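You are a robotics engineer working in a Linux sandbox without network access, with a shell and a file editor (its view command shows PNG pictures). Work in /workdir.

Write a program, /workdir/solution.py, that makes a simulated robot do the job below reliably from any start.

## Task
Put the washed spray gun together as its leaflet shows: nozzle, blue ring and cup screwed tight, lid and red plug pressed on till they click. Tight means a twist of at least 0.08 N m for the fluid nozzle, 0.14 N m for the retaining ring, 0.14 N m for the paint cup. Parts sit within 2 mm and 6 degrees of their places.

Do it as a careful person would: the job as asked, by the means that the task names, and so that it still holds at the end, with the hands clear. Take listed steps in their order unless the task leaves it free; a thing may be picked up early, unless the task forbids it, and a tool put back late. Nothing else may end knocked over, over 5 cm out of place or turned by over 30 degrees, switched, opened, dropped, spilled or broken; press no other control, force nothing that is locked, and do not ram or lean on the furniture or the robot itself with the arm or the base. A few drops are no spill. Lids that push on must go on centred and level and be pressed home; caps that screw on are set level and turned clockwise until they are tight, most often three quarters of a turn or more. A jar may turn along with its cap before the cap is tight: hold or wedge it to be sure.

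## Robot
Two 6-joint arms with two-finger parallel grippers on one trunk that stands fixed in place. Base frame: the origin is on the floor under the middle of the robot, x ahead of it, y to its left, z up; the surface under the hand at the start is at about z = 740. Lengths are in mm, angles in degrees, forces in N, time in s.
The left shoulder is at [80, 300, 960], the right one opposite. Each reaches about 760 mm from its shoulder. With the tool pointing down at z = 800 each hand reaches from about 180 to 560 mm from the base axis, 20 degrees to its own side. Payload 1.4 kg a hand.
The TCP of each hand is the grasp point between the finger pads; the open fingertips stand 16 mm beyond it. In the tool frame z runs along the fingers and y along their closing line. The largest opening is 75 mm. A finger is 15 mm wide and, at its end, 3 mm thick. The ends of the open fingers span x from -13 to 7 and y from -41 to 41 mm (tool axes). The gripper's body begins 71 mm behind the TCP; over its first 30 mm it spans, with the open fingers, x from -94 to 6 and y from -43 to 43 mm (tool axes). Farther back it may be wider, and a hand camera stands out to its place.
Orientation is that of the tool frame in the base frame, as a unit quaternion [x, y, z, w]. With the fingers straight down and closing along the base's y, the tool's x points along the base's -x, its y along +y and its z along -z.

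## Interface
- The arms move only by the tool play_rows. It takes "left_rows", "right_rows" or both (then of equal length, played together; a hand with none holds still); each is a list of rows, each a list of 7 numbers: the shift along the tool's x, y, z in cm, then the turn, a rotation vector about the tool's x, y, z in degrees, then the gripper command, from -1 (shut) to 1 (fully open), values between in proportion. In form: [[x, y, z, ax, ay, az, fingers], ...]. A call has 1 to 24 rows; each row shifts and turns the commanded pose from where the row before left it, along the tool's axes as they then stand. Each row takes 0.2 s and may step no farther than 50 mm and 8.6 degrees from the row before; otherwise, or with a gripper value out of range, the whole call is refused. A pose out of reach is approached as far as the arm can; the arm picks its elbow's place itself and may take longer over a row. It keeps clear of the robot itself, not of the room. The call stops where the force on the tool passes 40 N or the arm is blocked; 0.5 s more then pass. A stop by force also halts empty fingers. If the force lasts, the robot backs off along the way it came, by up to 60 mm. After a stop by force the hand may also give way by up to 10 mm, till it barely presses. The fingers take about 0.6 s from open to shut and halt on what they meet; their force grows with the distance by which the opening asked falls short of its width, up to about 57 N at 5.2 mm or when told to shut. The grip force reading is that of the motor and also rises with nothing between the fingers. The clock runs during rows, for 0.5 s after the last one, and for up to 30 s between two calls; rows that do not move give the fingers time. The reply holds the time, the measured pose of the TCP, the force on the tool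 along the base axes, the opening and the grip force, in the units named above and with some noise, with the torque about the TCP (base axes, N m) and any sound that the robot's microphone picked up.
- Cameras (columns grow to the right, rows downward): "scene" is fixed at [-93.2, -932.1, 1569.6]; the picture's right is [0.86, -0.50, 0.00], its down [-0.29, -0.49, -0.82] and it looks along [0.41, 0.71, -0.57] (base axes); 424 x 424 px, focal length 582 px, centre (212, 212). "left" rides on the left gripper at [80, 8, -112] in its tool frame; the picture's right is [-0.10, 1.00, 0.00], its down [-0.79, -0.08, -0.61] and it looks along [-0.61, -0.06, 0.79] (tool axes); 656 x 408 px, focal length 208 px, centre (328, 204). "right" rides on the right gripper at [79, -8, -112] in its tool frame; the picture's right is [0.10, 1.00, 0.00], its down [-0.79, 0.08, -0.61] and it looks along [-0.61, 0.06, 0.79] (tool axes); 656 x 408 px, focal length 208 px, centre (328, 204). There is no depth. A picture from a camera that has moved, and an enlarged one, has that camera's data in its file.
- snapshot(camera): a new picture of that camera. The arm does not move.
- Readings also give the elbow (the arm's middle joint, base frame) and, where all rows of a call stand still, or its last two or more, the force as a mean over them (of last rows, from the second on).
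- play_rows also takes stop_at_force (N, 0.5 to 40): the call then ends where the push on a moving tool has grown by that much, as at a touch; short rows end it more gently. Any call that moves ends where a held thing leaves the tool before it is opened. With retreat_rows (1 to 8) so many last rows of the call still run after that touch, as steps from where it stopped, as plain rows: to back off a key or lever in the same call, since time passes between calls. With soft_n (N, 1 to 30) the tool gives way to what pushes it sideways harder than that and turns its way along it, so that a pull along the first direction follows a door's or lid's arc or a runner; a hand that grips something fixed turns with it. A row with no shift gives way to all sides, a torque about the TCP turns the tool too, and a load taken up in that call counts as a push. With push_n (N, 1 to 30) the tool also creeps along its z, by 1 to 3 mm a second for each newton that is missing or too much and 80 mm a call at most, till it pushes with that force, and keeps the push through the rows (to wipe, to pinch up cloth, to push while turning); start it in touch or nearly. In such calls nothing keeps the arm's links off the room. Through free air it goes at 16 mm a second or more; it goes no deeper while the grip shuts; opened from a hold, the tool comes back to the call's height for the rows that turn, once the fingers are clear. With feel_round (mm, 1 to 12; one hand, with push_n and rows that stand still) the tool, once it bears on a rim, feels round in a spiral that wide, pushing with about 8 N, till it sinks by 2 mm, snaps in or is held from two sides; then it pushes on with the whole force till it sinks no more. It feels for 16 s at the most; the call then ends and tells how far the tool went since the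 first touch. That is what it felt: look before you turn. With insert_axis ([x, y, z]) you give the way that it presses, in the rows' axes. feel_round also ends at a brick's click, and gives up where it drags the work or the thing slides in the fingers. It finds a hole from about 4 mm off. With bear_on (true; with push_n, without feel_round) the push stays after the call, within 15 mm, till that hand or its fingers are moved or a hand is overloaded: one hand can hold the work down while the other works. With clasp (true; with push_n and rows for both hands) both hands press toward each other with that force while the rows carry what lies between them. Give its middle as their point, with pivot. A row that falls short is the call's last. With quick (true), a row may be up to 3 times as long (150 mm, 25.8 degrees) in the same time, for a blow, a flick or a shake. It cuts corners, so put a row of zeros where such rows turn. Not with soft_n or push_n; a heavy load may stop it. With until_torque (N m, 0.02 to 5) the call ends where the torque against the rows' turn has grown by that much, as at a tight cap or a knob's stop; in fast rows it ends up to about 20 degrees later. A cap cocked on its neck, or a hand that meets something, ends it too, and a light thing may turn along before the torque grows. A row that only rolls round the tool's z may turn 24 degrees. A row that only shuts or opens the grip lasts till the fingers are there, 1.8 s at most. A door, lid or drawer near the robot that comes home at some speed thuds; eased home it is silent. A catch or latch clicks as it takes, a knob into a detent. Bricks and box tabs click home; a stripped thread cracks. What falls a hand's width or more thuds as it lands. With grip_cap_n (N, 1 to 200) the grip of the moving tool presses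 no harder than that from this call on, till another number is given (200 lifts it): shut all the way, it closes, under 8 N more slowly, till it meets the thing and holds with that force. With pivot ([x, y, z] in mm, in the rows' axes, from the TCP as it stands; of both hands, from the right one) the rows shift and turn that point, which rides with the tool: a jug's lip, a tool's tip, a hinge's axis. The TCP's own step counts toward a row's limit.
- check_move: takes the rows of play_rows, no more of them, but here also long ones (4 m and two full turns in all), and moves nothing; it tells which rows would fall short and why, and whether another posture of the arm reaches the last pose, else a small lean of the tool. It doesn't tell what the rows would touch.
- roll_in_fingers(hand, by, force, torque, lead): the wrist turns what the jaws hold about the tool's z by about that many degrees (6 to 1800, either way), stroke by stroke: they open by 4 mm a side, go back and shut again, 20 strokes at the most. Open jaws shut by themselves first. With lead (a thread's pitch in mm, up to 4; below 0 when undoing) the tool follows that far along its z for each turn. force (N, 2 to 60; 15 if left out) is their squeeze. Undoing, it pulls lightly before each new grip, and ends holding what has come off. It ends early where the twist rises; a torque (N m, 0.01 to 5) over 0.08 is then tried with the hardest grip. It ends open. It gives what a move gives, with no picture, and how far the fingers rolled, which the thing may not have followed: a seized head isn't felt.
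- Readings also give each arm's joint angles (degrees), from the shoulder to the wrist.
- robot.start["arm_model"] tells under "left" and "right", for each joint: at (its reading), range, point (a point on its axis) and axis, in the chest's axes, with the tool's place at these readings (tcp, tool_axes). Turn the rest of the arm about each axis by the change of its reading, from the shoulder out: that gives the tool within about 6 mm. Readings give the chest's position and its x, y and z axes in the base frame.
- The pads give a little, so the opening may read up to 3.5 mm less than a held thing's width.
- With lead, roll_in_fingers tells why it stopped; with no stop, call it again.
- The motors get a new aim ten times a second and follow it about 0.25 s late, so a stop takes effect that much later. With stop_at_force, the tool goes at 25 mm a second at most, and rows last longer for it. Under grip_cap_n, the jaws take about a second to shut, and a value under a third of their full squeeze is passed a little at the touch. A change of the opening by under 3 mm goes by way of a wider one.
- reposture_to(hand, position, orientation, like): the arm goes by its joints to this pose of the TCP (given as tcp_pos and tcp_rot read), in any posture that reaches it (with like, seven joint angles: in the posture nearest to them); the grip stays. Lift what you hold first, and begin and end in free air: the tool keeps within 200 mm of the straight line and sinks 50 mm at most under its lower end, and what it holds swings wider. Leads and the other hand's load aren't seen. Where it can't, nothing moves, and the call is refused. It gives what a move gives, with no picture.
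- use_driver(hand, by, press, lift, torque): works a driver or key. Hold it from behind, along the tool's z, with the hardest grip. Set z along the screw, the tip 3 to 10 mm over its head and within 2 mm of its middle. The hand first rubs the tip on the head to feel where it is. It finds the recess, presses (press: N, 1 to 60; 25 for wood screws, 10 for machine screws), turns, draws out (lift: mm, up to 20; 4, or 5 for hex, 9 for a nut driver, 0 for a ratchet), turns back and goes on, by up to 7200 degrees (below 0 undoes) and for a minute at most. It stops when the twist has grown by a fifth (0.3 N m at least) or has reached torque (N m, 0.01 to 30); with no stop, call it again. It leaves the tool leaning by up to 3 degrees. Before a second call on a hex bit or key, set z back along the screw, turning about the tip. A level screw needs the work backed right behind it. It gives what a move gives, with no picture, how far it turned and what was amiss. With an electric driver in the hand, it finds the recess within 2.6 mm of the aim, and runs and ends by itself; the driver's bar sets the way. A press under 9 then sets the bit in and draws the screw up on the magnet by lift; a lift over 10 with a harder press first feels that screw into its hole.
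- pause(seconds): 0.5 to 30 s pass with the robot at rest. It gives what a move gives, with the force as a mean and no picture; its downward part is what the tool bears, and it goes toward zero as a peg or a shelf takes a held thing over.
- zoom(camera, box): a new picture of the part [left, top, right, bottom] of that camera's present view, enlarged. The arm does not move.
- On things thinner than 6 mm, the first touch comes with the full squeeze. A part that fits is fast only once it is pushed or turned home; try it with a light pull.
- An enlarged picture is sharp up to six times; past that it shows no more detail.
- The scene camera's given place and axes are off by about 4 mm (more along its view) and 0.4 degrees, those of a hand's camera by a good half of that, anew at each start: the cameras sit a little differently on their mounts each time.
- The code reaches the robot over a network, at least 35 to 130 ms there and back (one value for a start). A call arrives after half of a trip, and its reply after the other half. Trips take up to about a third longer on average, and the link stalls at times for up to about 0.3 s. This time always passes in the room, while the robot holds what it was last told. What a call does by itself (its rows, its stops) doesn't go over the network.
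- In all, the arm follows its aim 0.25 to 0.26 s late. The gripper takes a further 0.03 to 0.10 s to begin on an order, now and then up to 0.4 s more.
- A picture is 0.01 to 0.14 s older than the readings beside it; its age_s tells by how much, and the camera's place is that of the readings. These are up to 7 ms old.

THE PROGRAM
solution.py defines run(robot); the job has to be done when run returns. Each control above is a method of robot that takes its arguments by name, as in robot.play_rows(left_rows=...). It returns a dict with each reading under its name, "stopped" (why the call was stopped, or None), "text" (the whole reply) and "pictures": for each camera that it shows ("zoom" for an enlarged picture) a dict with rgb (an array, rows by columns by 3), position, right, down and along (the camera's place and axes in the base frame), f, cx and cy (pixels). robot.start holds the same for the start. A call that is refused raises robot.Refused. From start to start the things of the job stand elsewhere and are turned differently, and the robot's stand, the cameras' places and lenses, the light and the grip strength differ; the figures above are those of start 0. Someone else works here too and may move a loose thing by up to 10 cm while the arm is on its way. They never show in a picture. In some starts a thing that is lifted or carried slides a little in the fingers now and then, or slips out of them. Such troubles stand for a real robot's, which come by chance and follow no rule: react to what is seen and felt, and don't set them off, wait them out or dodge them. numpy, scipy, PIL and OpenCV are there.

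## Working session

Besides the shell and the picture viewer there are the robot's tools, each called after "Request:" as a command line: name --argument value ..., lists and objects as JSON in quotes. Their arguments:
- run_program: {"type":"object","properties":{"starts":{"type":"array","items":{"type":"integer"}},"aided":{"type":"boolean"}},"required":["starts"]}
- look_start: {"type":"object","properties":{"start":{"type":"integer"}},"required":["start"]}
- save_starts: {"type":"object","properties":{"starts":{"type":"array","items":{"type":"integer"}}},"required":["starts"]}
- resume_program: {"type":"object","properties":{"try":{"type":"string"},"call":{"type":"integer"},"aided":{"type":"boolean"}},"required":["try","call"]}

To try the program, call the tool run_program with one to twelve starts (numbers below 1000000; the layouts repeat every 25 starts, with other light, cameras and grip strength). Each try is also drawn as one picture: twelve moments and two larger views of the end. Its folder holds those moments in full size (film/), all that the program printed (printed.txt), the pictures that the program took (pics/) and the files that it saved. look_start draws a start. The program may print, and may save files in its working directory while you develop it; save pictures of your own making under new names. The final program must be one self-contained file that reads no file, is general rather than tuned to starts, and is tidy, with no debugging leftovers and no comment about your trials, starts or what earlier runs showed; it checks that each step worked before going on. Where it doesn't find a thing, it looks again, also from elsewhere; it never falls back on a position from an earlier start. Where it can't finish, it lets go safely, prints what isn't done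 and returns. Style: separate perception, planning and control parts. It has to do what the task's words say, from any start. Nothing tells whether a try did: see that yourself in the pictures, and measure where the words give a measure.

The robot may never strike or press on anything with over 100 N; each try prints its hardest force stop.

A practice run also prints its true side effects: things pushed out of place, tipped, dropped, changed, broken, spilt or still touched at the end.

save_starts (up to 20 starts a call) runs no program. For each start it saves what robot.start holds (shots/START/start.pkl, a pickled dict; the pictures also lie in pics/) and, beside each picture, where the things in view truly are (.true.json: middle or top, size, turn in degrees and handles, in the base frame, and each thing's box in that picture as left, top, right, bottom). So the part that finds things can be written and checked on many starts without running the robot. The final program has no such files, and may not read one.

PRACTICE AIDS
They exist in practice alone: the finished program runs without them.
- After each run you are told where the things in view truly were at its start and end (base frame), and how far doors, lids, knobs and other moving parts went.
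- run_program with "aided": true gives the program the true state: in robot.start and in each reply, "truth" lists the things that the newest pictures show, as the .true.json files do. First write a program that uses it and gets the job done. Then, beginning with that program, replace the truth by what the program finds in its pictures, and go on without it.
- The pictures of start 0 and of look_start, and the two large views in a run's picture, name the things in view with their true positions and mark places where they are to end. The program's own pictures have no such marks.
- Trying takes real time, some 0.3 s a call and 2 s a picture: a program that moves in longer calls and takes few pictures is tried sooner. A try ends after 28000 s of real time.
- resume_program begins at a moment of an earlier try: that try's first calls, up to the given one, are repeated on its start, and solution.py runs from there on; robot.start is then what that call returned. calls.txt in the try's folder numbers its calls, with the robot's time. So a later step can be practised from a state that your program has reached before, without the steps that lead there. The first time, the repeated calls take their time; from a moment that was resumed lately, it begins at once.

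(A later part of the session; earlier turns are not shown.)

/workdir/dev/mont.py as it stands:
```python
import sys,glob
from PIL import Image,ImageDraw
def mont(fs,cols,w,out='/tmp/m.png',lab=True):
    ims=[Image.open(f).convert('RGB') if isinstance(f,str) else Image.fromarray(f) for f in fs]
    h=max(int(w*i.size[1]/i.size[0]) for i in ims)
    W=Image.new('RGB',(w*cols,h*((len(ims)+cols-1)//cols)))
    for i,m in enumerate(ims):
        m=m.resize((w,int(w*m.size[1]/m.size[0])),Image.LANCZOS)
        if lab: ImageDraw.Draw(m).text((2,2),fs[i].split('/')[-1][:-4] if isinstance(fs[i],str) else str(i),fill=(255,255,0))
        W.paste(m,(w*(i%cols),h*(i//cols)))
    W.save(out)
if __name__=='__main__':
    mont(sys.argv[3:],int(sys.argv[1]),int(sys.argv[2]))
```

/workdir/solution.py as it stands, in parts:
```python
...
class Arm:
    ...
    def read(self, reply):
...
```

View /workdir/runs/061_start162/film.png

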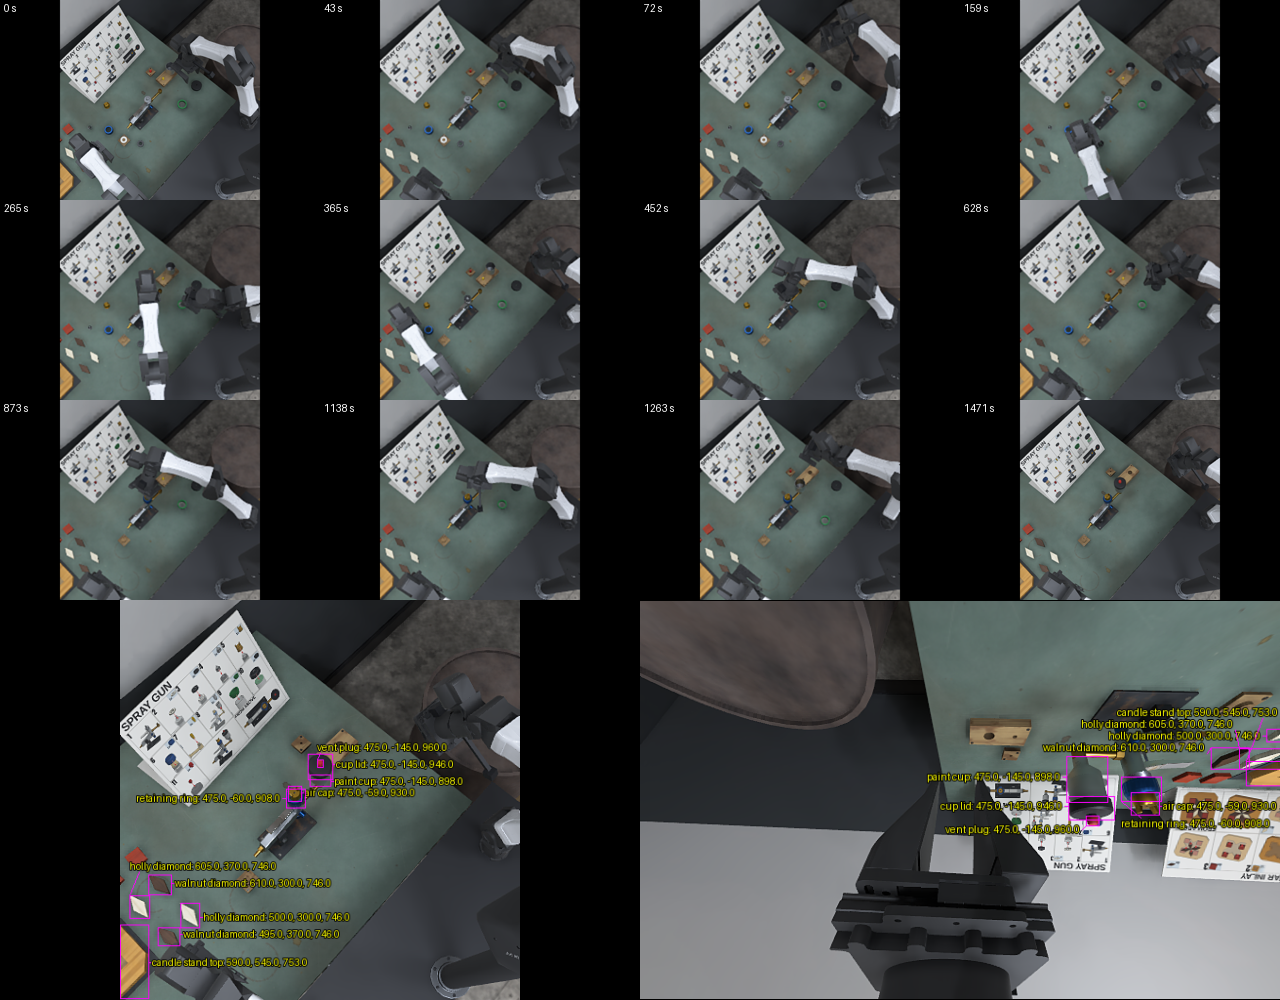

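View /workdir/runs/061_start163/film.png

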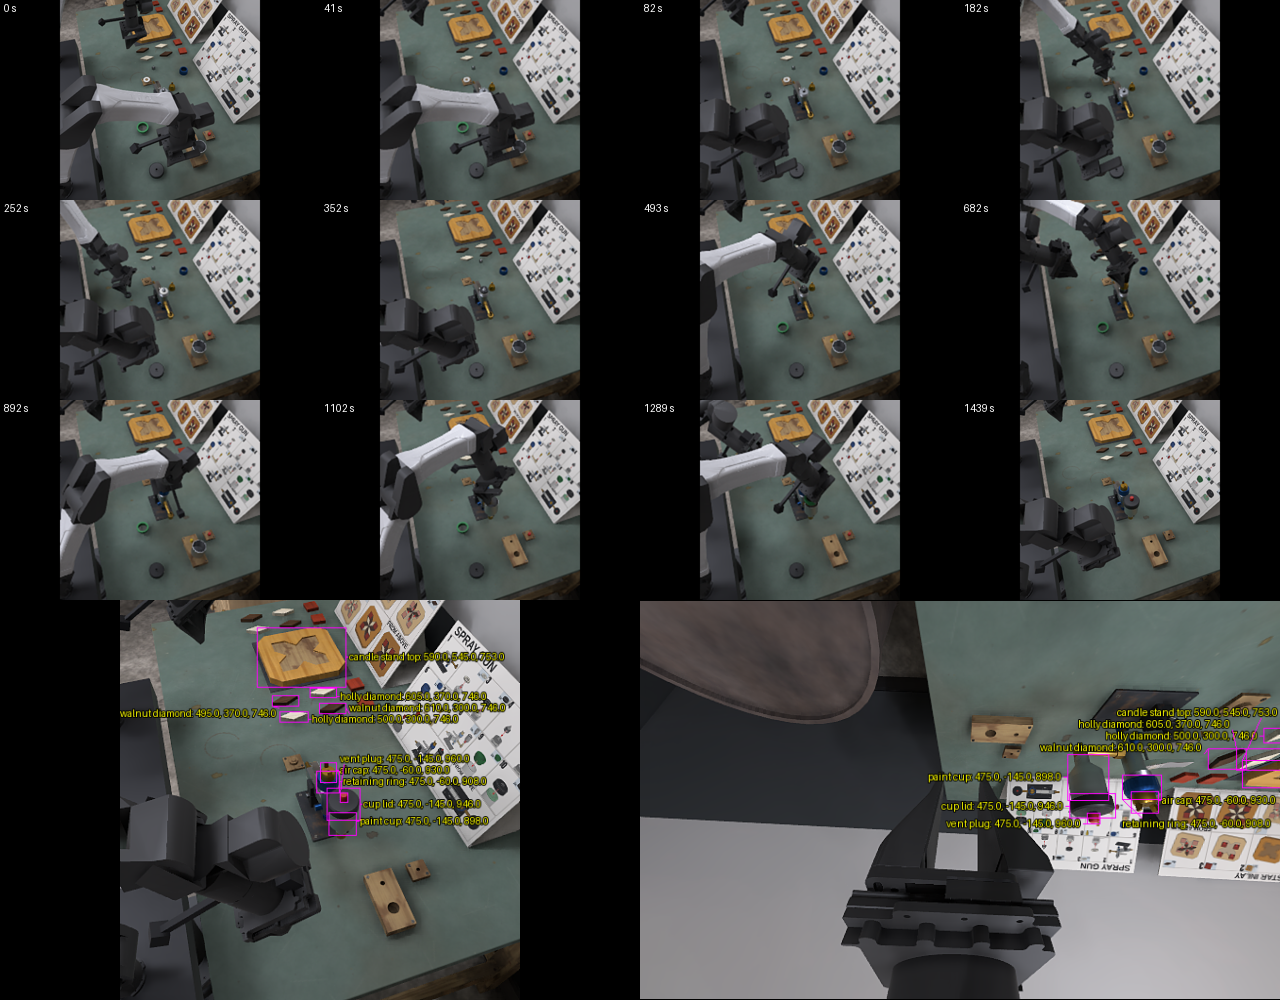

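```bash
cd /workdir; grep -n -B8 -A3 "a move was stopped\|something is in the hand's way" solution.py | cut -c1-150; ls runs/061_start166/film; python3 - <<'E'
from PIL import Image
import glob
fs=sorted(glob.glob('/workdir/runs/061_start166/film/*'))
fs=[f for f in fs if f.endswith('.png') or f.endswith('.jpg')]
print(fs)
E
awk '{t=$2; if (t-p>12) print $0, "gap", t-p; p=t}' runs/061_start166/calls.txt | head -60
```

```text
2018-        """Stops bearing down."""
2019-        for _ in range(3):
2020-            if self.force[2] > 4:
2021-                self.follow([self.tool.shifted(UP * self.give)], free=False)
2022-
2023-    def feel_way(self, goal, force=15.0):
2024-        """A slow straight move that gives up where it meets something. Friction alone can stop it once."""
2025-        if all(self.go_line(goal, 25, stop_at_force=force) for _ in range(3)):
2026:            raise Trouble("something is in the hand's way")
2027-
2028-    def go_round(self, start, point, angle, sink=0.0, step=6.0, **options):
2029-        """Turns the tool from the start pose about the upright through a point, sinking as it goes, as far as it reaches."""
--
2131-    def travel(self, arm, goal, slide=0.0):
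2132-        """Takes the arm on a free way to a pose or to joint angles, with room for its load to slide down that far."""
2133-        planner = self.planner(arm)
2134-        planner.load = arm.load and arm.load.shifted(-slide * arm.load.axis)
2135-        path = planner.path(planner.angles(goal) if isinstance(goal, Pose) else goal)
2136-        if path is None:
2137-            raise Trouble("there is no free way")
2138-        if arm.go_joints(path, planner.paces(path)):
2139:            raise Trouble("a move was stopped")
2140-
2141-    def back_off(self, arm, height):
2142-        """Takes a hand gently out of a tight place, if it has the reach."""
00_0s.png
01_41s.png
02_121s.png
03_192s.png
04_304s.png
05_477s.png
06_771s.png
07_1108s.png
08_1403s.png
09_1640s.png
10_2025s.png
11_2307s.png
['/workdir/runs/061_start166/film/00_0s.png', '/workdir/runs/061_start166/film/01_41s.png', '/workdir/runs/061_start166/film/02_121s.png', '/workdir/runs/061_start166/film/03_192s.png', '/workdir/runs/061_start166/film/04_304s.png', '/workdir/runs/061_start166/film/05_477s.png', '/workdir/runs/061_start166/film/06_771s.png', '/workdir/runs/061_start166/film/07_1108s.png', '/workdir/runs/061_start166/film/08_1403s.png', '/workdir/runs/061_start166/film/09_1640s.png', '/workdir/runs/061_start166/film/10_2025s.png', '/workdir/runs/061_start166/film/11_2307s.png']
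53 110.5 s play_rows gap 27.9
69 151.8 s zoom gap 19.7
226 405.2 s play_rows gap 33.2
231 441.1 s play_rows gap 31.9
235 476.7 s play_rows gap 32.4
240 515.3 s play_rows gap 32.6
244 551.8 s play_rows gap 32.6
249 588.4 s play_rows gap 31.2
473 993.7 s zoom gap 30.1
476 1030.2 s play_rows gap 32.4
480 1066.3 s play_rows gap 33.2
487 1108.2 s play_rows gap 32.4
492 1146.2 s play_rows gap 32.8
496 1180.2 s play_rows gap 31.2
574 1331.3 s zoom gap 30
577 1367.8 s play_rows gap 32.4
581 1403.2 s play_rows gap 32.3
586 1441.2 s play_rows gap 31.9
591 1479.5 s play_rows gap 32.8
596 1518.9 s play_rows gap 32.6
```

```bash
cd /workdir; cat /tmp/pp.py; ls runs/061_start166/pics | sed -n '150,420p' | tr '\n' ' ' | cut -c1-1500
```

```text
import sys,glob,os;sys.path.insert(0,'/workdir/dev')
from mont import mont
from PIL import Image
import numpy as np
run=glob.glob(f'/workdir/runs/{sys.argv[1]}')[0];a,b=int(sys.argv[2]),int(sys.argv[3])
fs=sorted(glob.glob(run+'/pics/*.png'),key=lambda f:int(os.path.basename(f).split('_')[0]))
calls=[l.split() for l in open(run+'/calls.txt')];pc=[c for c in calls if c[-1] in('zoom','snapshot')]
fs=fs[len(fs)-len(pc):]
sel=[(c,f) for c,f in zip(pc,fs) if a<=int(c[0])<=b]
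import cv2
ims=[]
for c,f in sel:
    im=np.ascontiguousarray(np.array(Image.open(f).convert('RGB'))[::-1,::-1]);cv2.putText(im,f'{c[0]} {c[1]} {os.path.basename(f)[:-4]}',(4,40),0,1.1,(255,255,0),3);ims.append(im)
print(len(ims));mont(ims,int(sys.argv[4]),int(sys.argv[5]),sys.argv[6],lab=False)
109_zoom.png 1100_zoom.json 1100_zoom.png 1101_zoom.json 1101_zoom.png 1106_zoom.json 1106_zoom.png 1107_zoom.json 1107_zoom.png 1111_zoom.json 1111_zoom.png 1112_zoom.json 1112_zoom.png 1114_zoom.json 1114_zoom.png 1115_zoom.json 1115_zoom.png 112_zoom.json 112_zoom.png 117_zoom.json 117_zoom.png 126_zoom.json 126_zoom.png 127_zoom.json 127_zoom.png 131_zoom.json 131_zoom.png 132_zoom.json 132_zoom.png 138_zoom.json 138_zoom.png 139_zoom.json 139_zoom.png 144_zoom.json 144_zoom.png 145_zoom.json 145_zoom.png 153_zoom.json 153_zoom.png 154_zoom.json 154_zoom.png 158_zoom.json 158_zoom.png 159_zoom.json 159_zoom.png 162_zoom.json 162_zoom.png 165_zoom.json 165_zoom.png 167_zoom.json 167_zoom.png 169_zoom.json 169_zoom.png 171_zoom.json 171_zoom.png 174_left.json 174_left.png 177_left.json 177_left.png 179_left.json 179_left.png 181_left.json 181_left.png 183_left.json 183_left.png 185_left.json 185_left.png 188_left.json 188_left.png 190_left.json 190_left.png 192_left.json 192_left.png 194_left.json 194_left.png 196_left.json 196_left.png 199_left.json 199_left.png 203_right.json 203_right.png 205_right.json 205_right.png 207_right.json 207_right.png 210_right.json 210_right.png 212_right.json 212_right.png 214_right.json 214_right.png 216_right.json 216_right.png 218_right.json 218_right.png 220_right.json 220_right.png 222_right.json 222_right.png 225_right.json 225_right.png 227_right.json 227_right.png 230_zoom.json 230_zoom.png 233_zoom.json 233_zoom.png 235_zoom.json 23
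```

```bash
cd /workdir; timeout 100 python3 /tmp/pp.py 061_start166 380 640 8 240 /tmp/m.png; sed -n '425,475p' runs/061_start166/calls.txt | awk '{printf "%s:%s:%s ", $1,$2,substr($4,1,4)}'; echo; sed -n '500,576p' runs/061_start166/calls.txt | awk '{printf "%s:%s:%s ", $1,$2,substr($4,1,4)}'
```

```text
98
425:883.2:snap 426:887.9:play 427:888.0:snap 428:890.2:play 429:891.6:play 430:893.4:play 431:893.4:snap 432:896.7:play 433:896.8:snap 434:901.4:play 435:901.5:snap 436:905.1:play 437:905.2:snap 438:907.0:play 439:907.1:snap 440:909.7:play 441:909.8:snap 442:912.6:play 443:912.7:snap 444:915.4:play 445:915.4:snap 446:918.4:play 447:918.5:snap 448:920.7:play 449:920.8:snap 450:924.2:play 451:924.3:snap 452:929.0:play 453:929.1:snap 454:931.3:play 455:939.9:play 456:939.9:zoom 457:943.0:play 458:945.3:play 459:945.3:zoom 460:948.6:play 461:948.7:zoom 462:950.8:play 463:950.9:zoom 464:953.3:play 465:953.4:zoom 466:955.6:play 467:955.7:zoom 468:958.3:play 469:960.6:play 470:960.7:zoom 471:963.5:play 472:963.6:zoom 473:993.7:zoom 474:997.7:play 475:997.8:zoom 
500:1185.6:play 501:1186.6:play 502:1187.4:play 503:1189.8:play 504:1191.0:play 505:1192.8:play 506:1192.8:snap 507:1195.9:play 508:1196.0:snap 509:1200.6:play 510:1200.7:snap 511:1204.3:play 512:1204.3:snap 513:1206.2:play 514:1206.2:snap 515:1208.8:play 516:1208.9:snap 517:1211.8:play 518:1211.8:snap 519:1214.5:play 520:1214.5:snap 521:1217.4:play 522:1217.4:snap 523:1219.6:play 524:1219.7:snap 525:1223.1:play 526:1223.2:snap 527:1227.8:play 528:1227.9:snap 529:1230.1:play 530:1231.1:play 531:1232.9:play 532:1233.0:snap 533:1236.1:play 534:1236.2:snap 535:1240.9:play 536:1240.9:snap 537:1244.6:play 538:1244.6:snap 539:1246.5:play 540:1246.5:snap 541:1249.1:play 542:1249.2:snap 543:1252.0:play 544:1252.1:snap 545:1254.7:play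 546:1254.8:snap 547:1257.8:play 548:1257.9:snap 549:1260.1:play 550:1260.2:snap 551:1263.6:play 552:1263.7:snap 553:1268.3:play 554:1268.4:snap 555:1270.7:play 556:1278.4:play 557:1278.5:zoom 558:1281.5:play 559:1283.7:play 560:1283.8:zoom 561:1286.9:play 562:1287.0:zoom 563:1288.8:play 564:1288.8:zoom 565:1291.2:play 566:1291.3:zoom 567:1293.5:play 568:1293.6:zoom 569:1296.1:play 570:1298.3:play 571:1298.4:zoom 572:1301.2:play 573:1301.3:zoom 574:1331.3:zoom 575:1335.4:play 576:1335.4:zoom 
```

View /tmp/m.png

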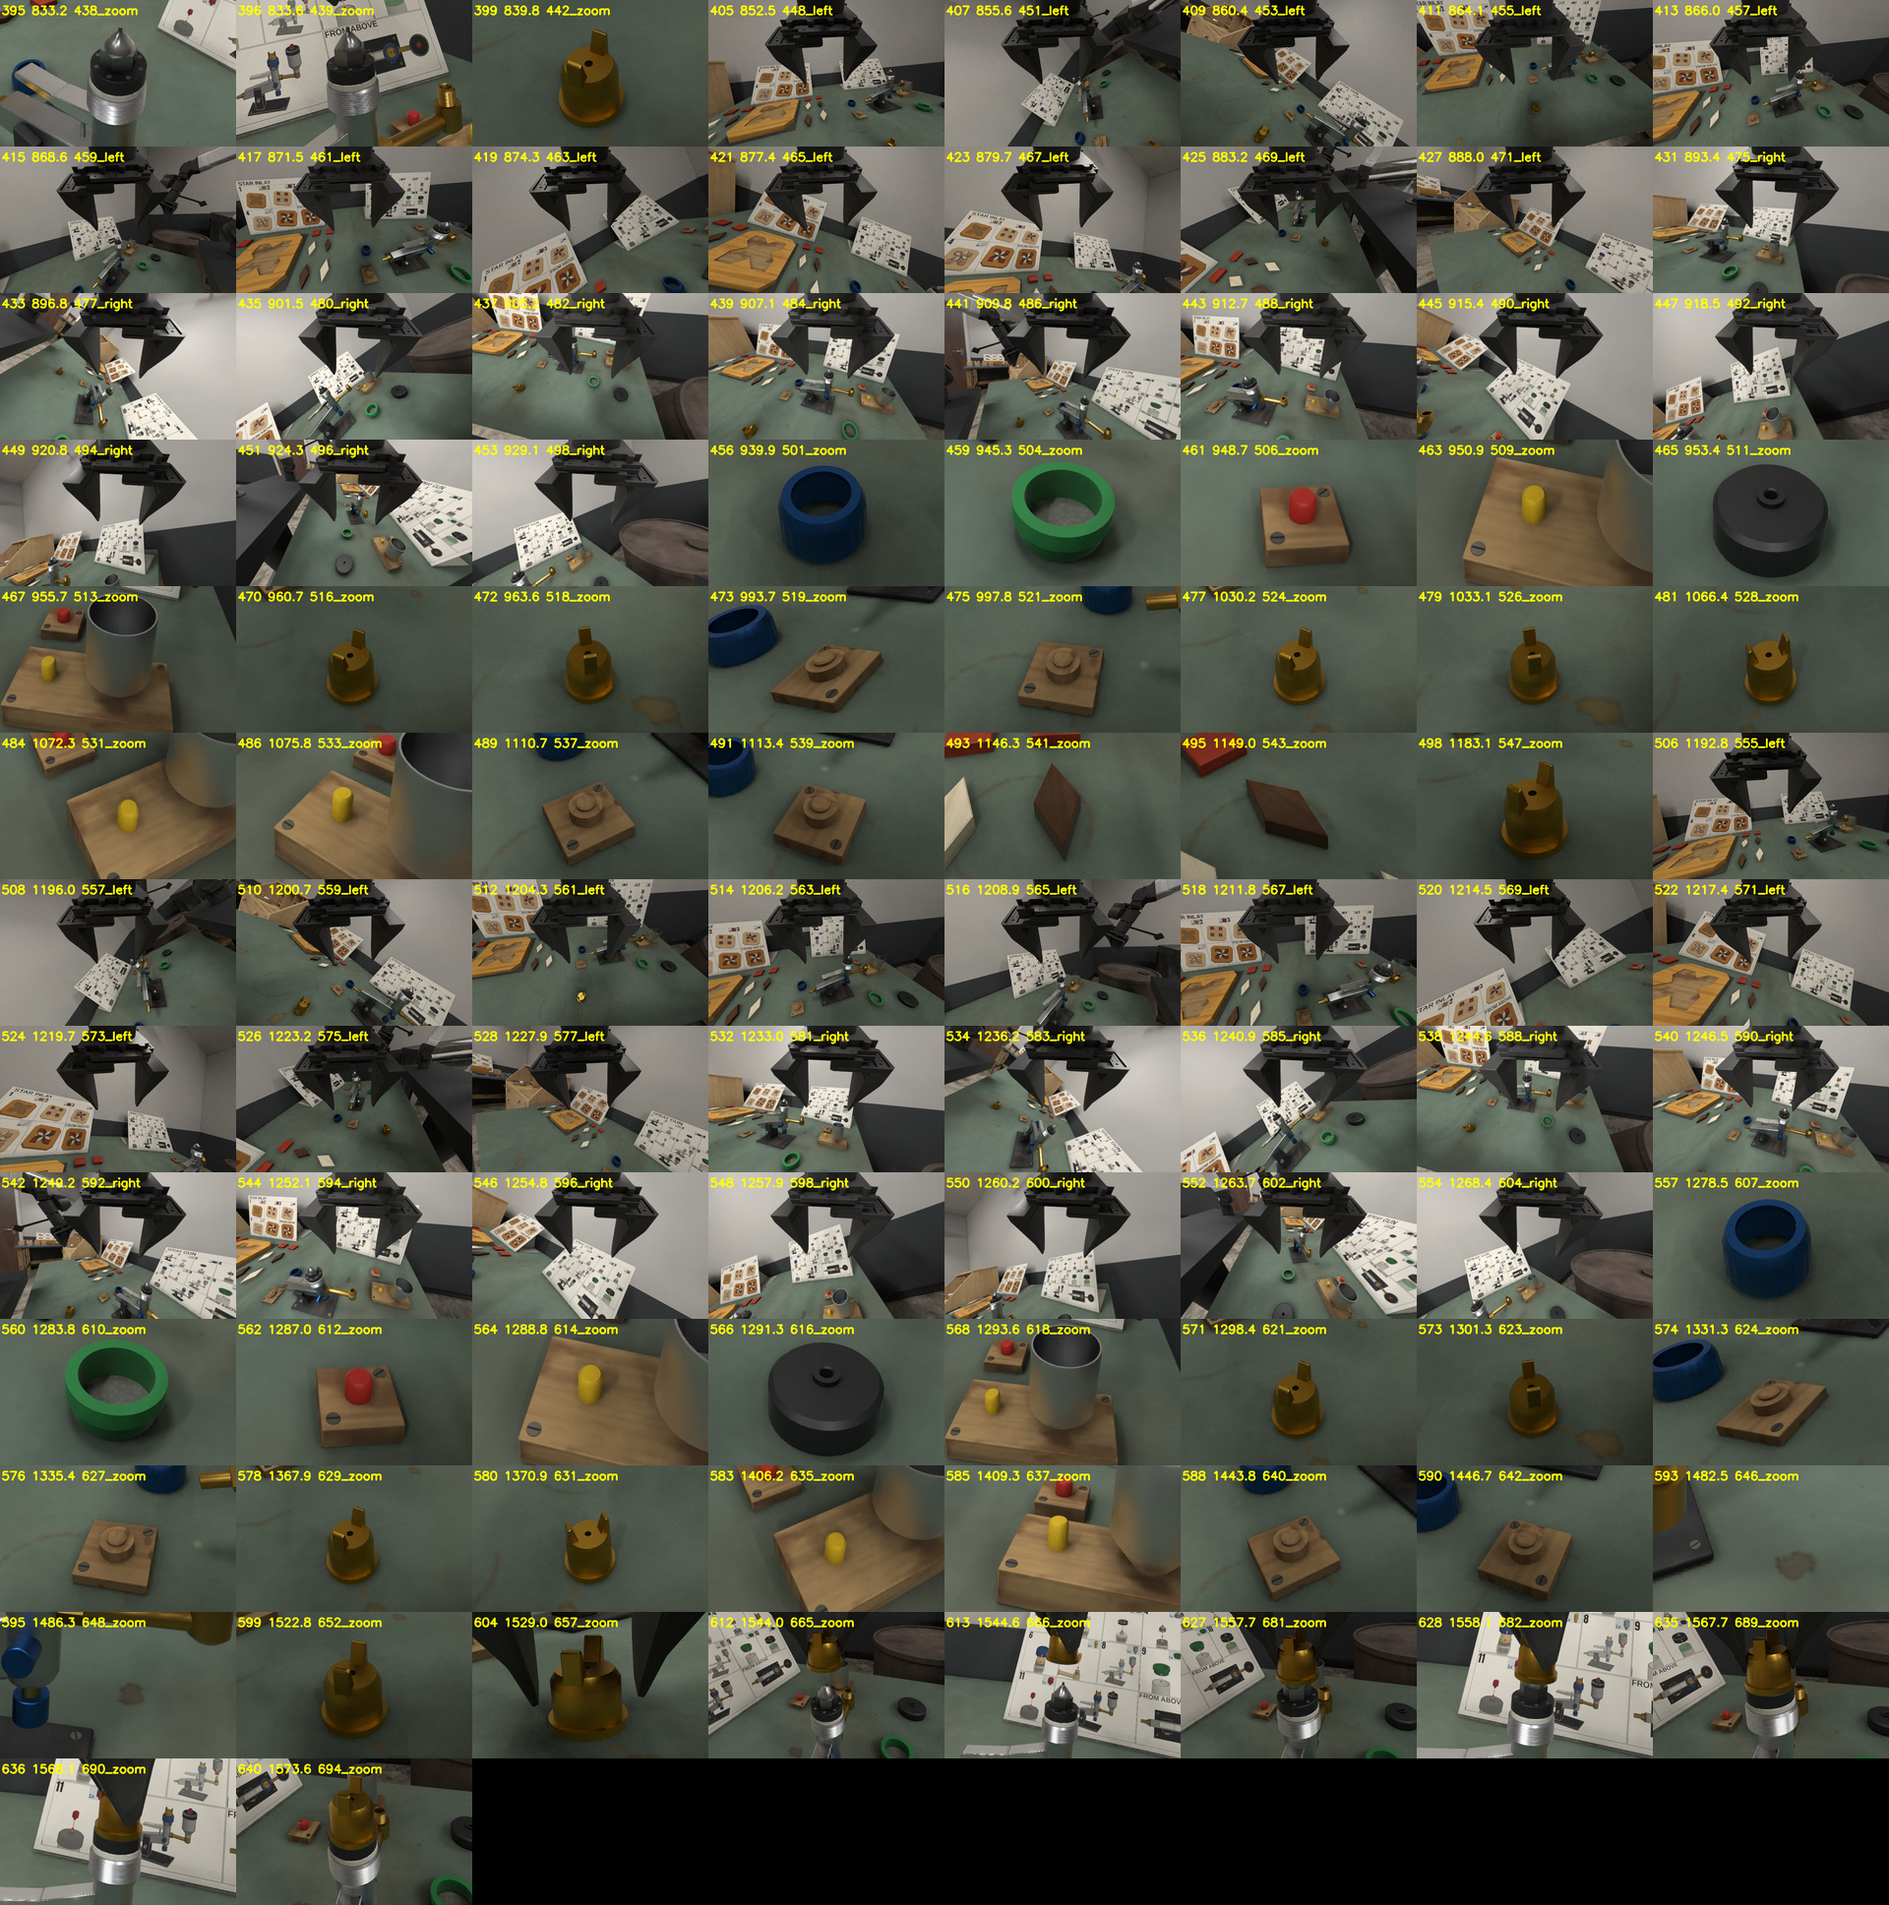

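```bash
cd /workdir; md5sum solution.py runs/061_start166/solution.py runs/060_start156/solution.py; python3 -c "import ast;ast.parse(open('solution.py').read());print('ok')"
```

```text
1f08315cf19fb0e8f4f0a817bf4b35f8  solution.py
1f08315cf19fb0e8f4f0a817bf4b35f8  runs/061_start166/solution.py
1f08315cf19fb0e8f4f0a817bf4b35f8  runs/060_start156/solution.py
ok
```

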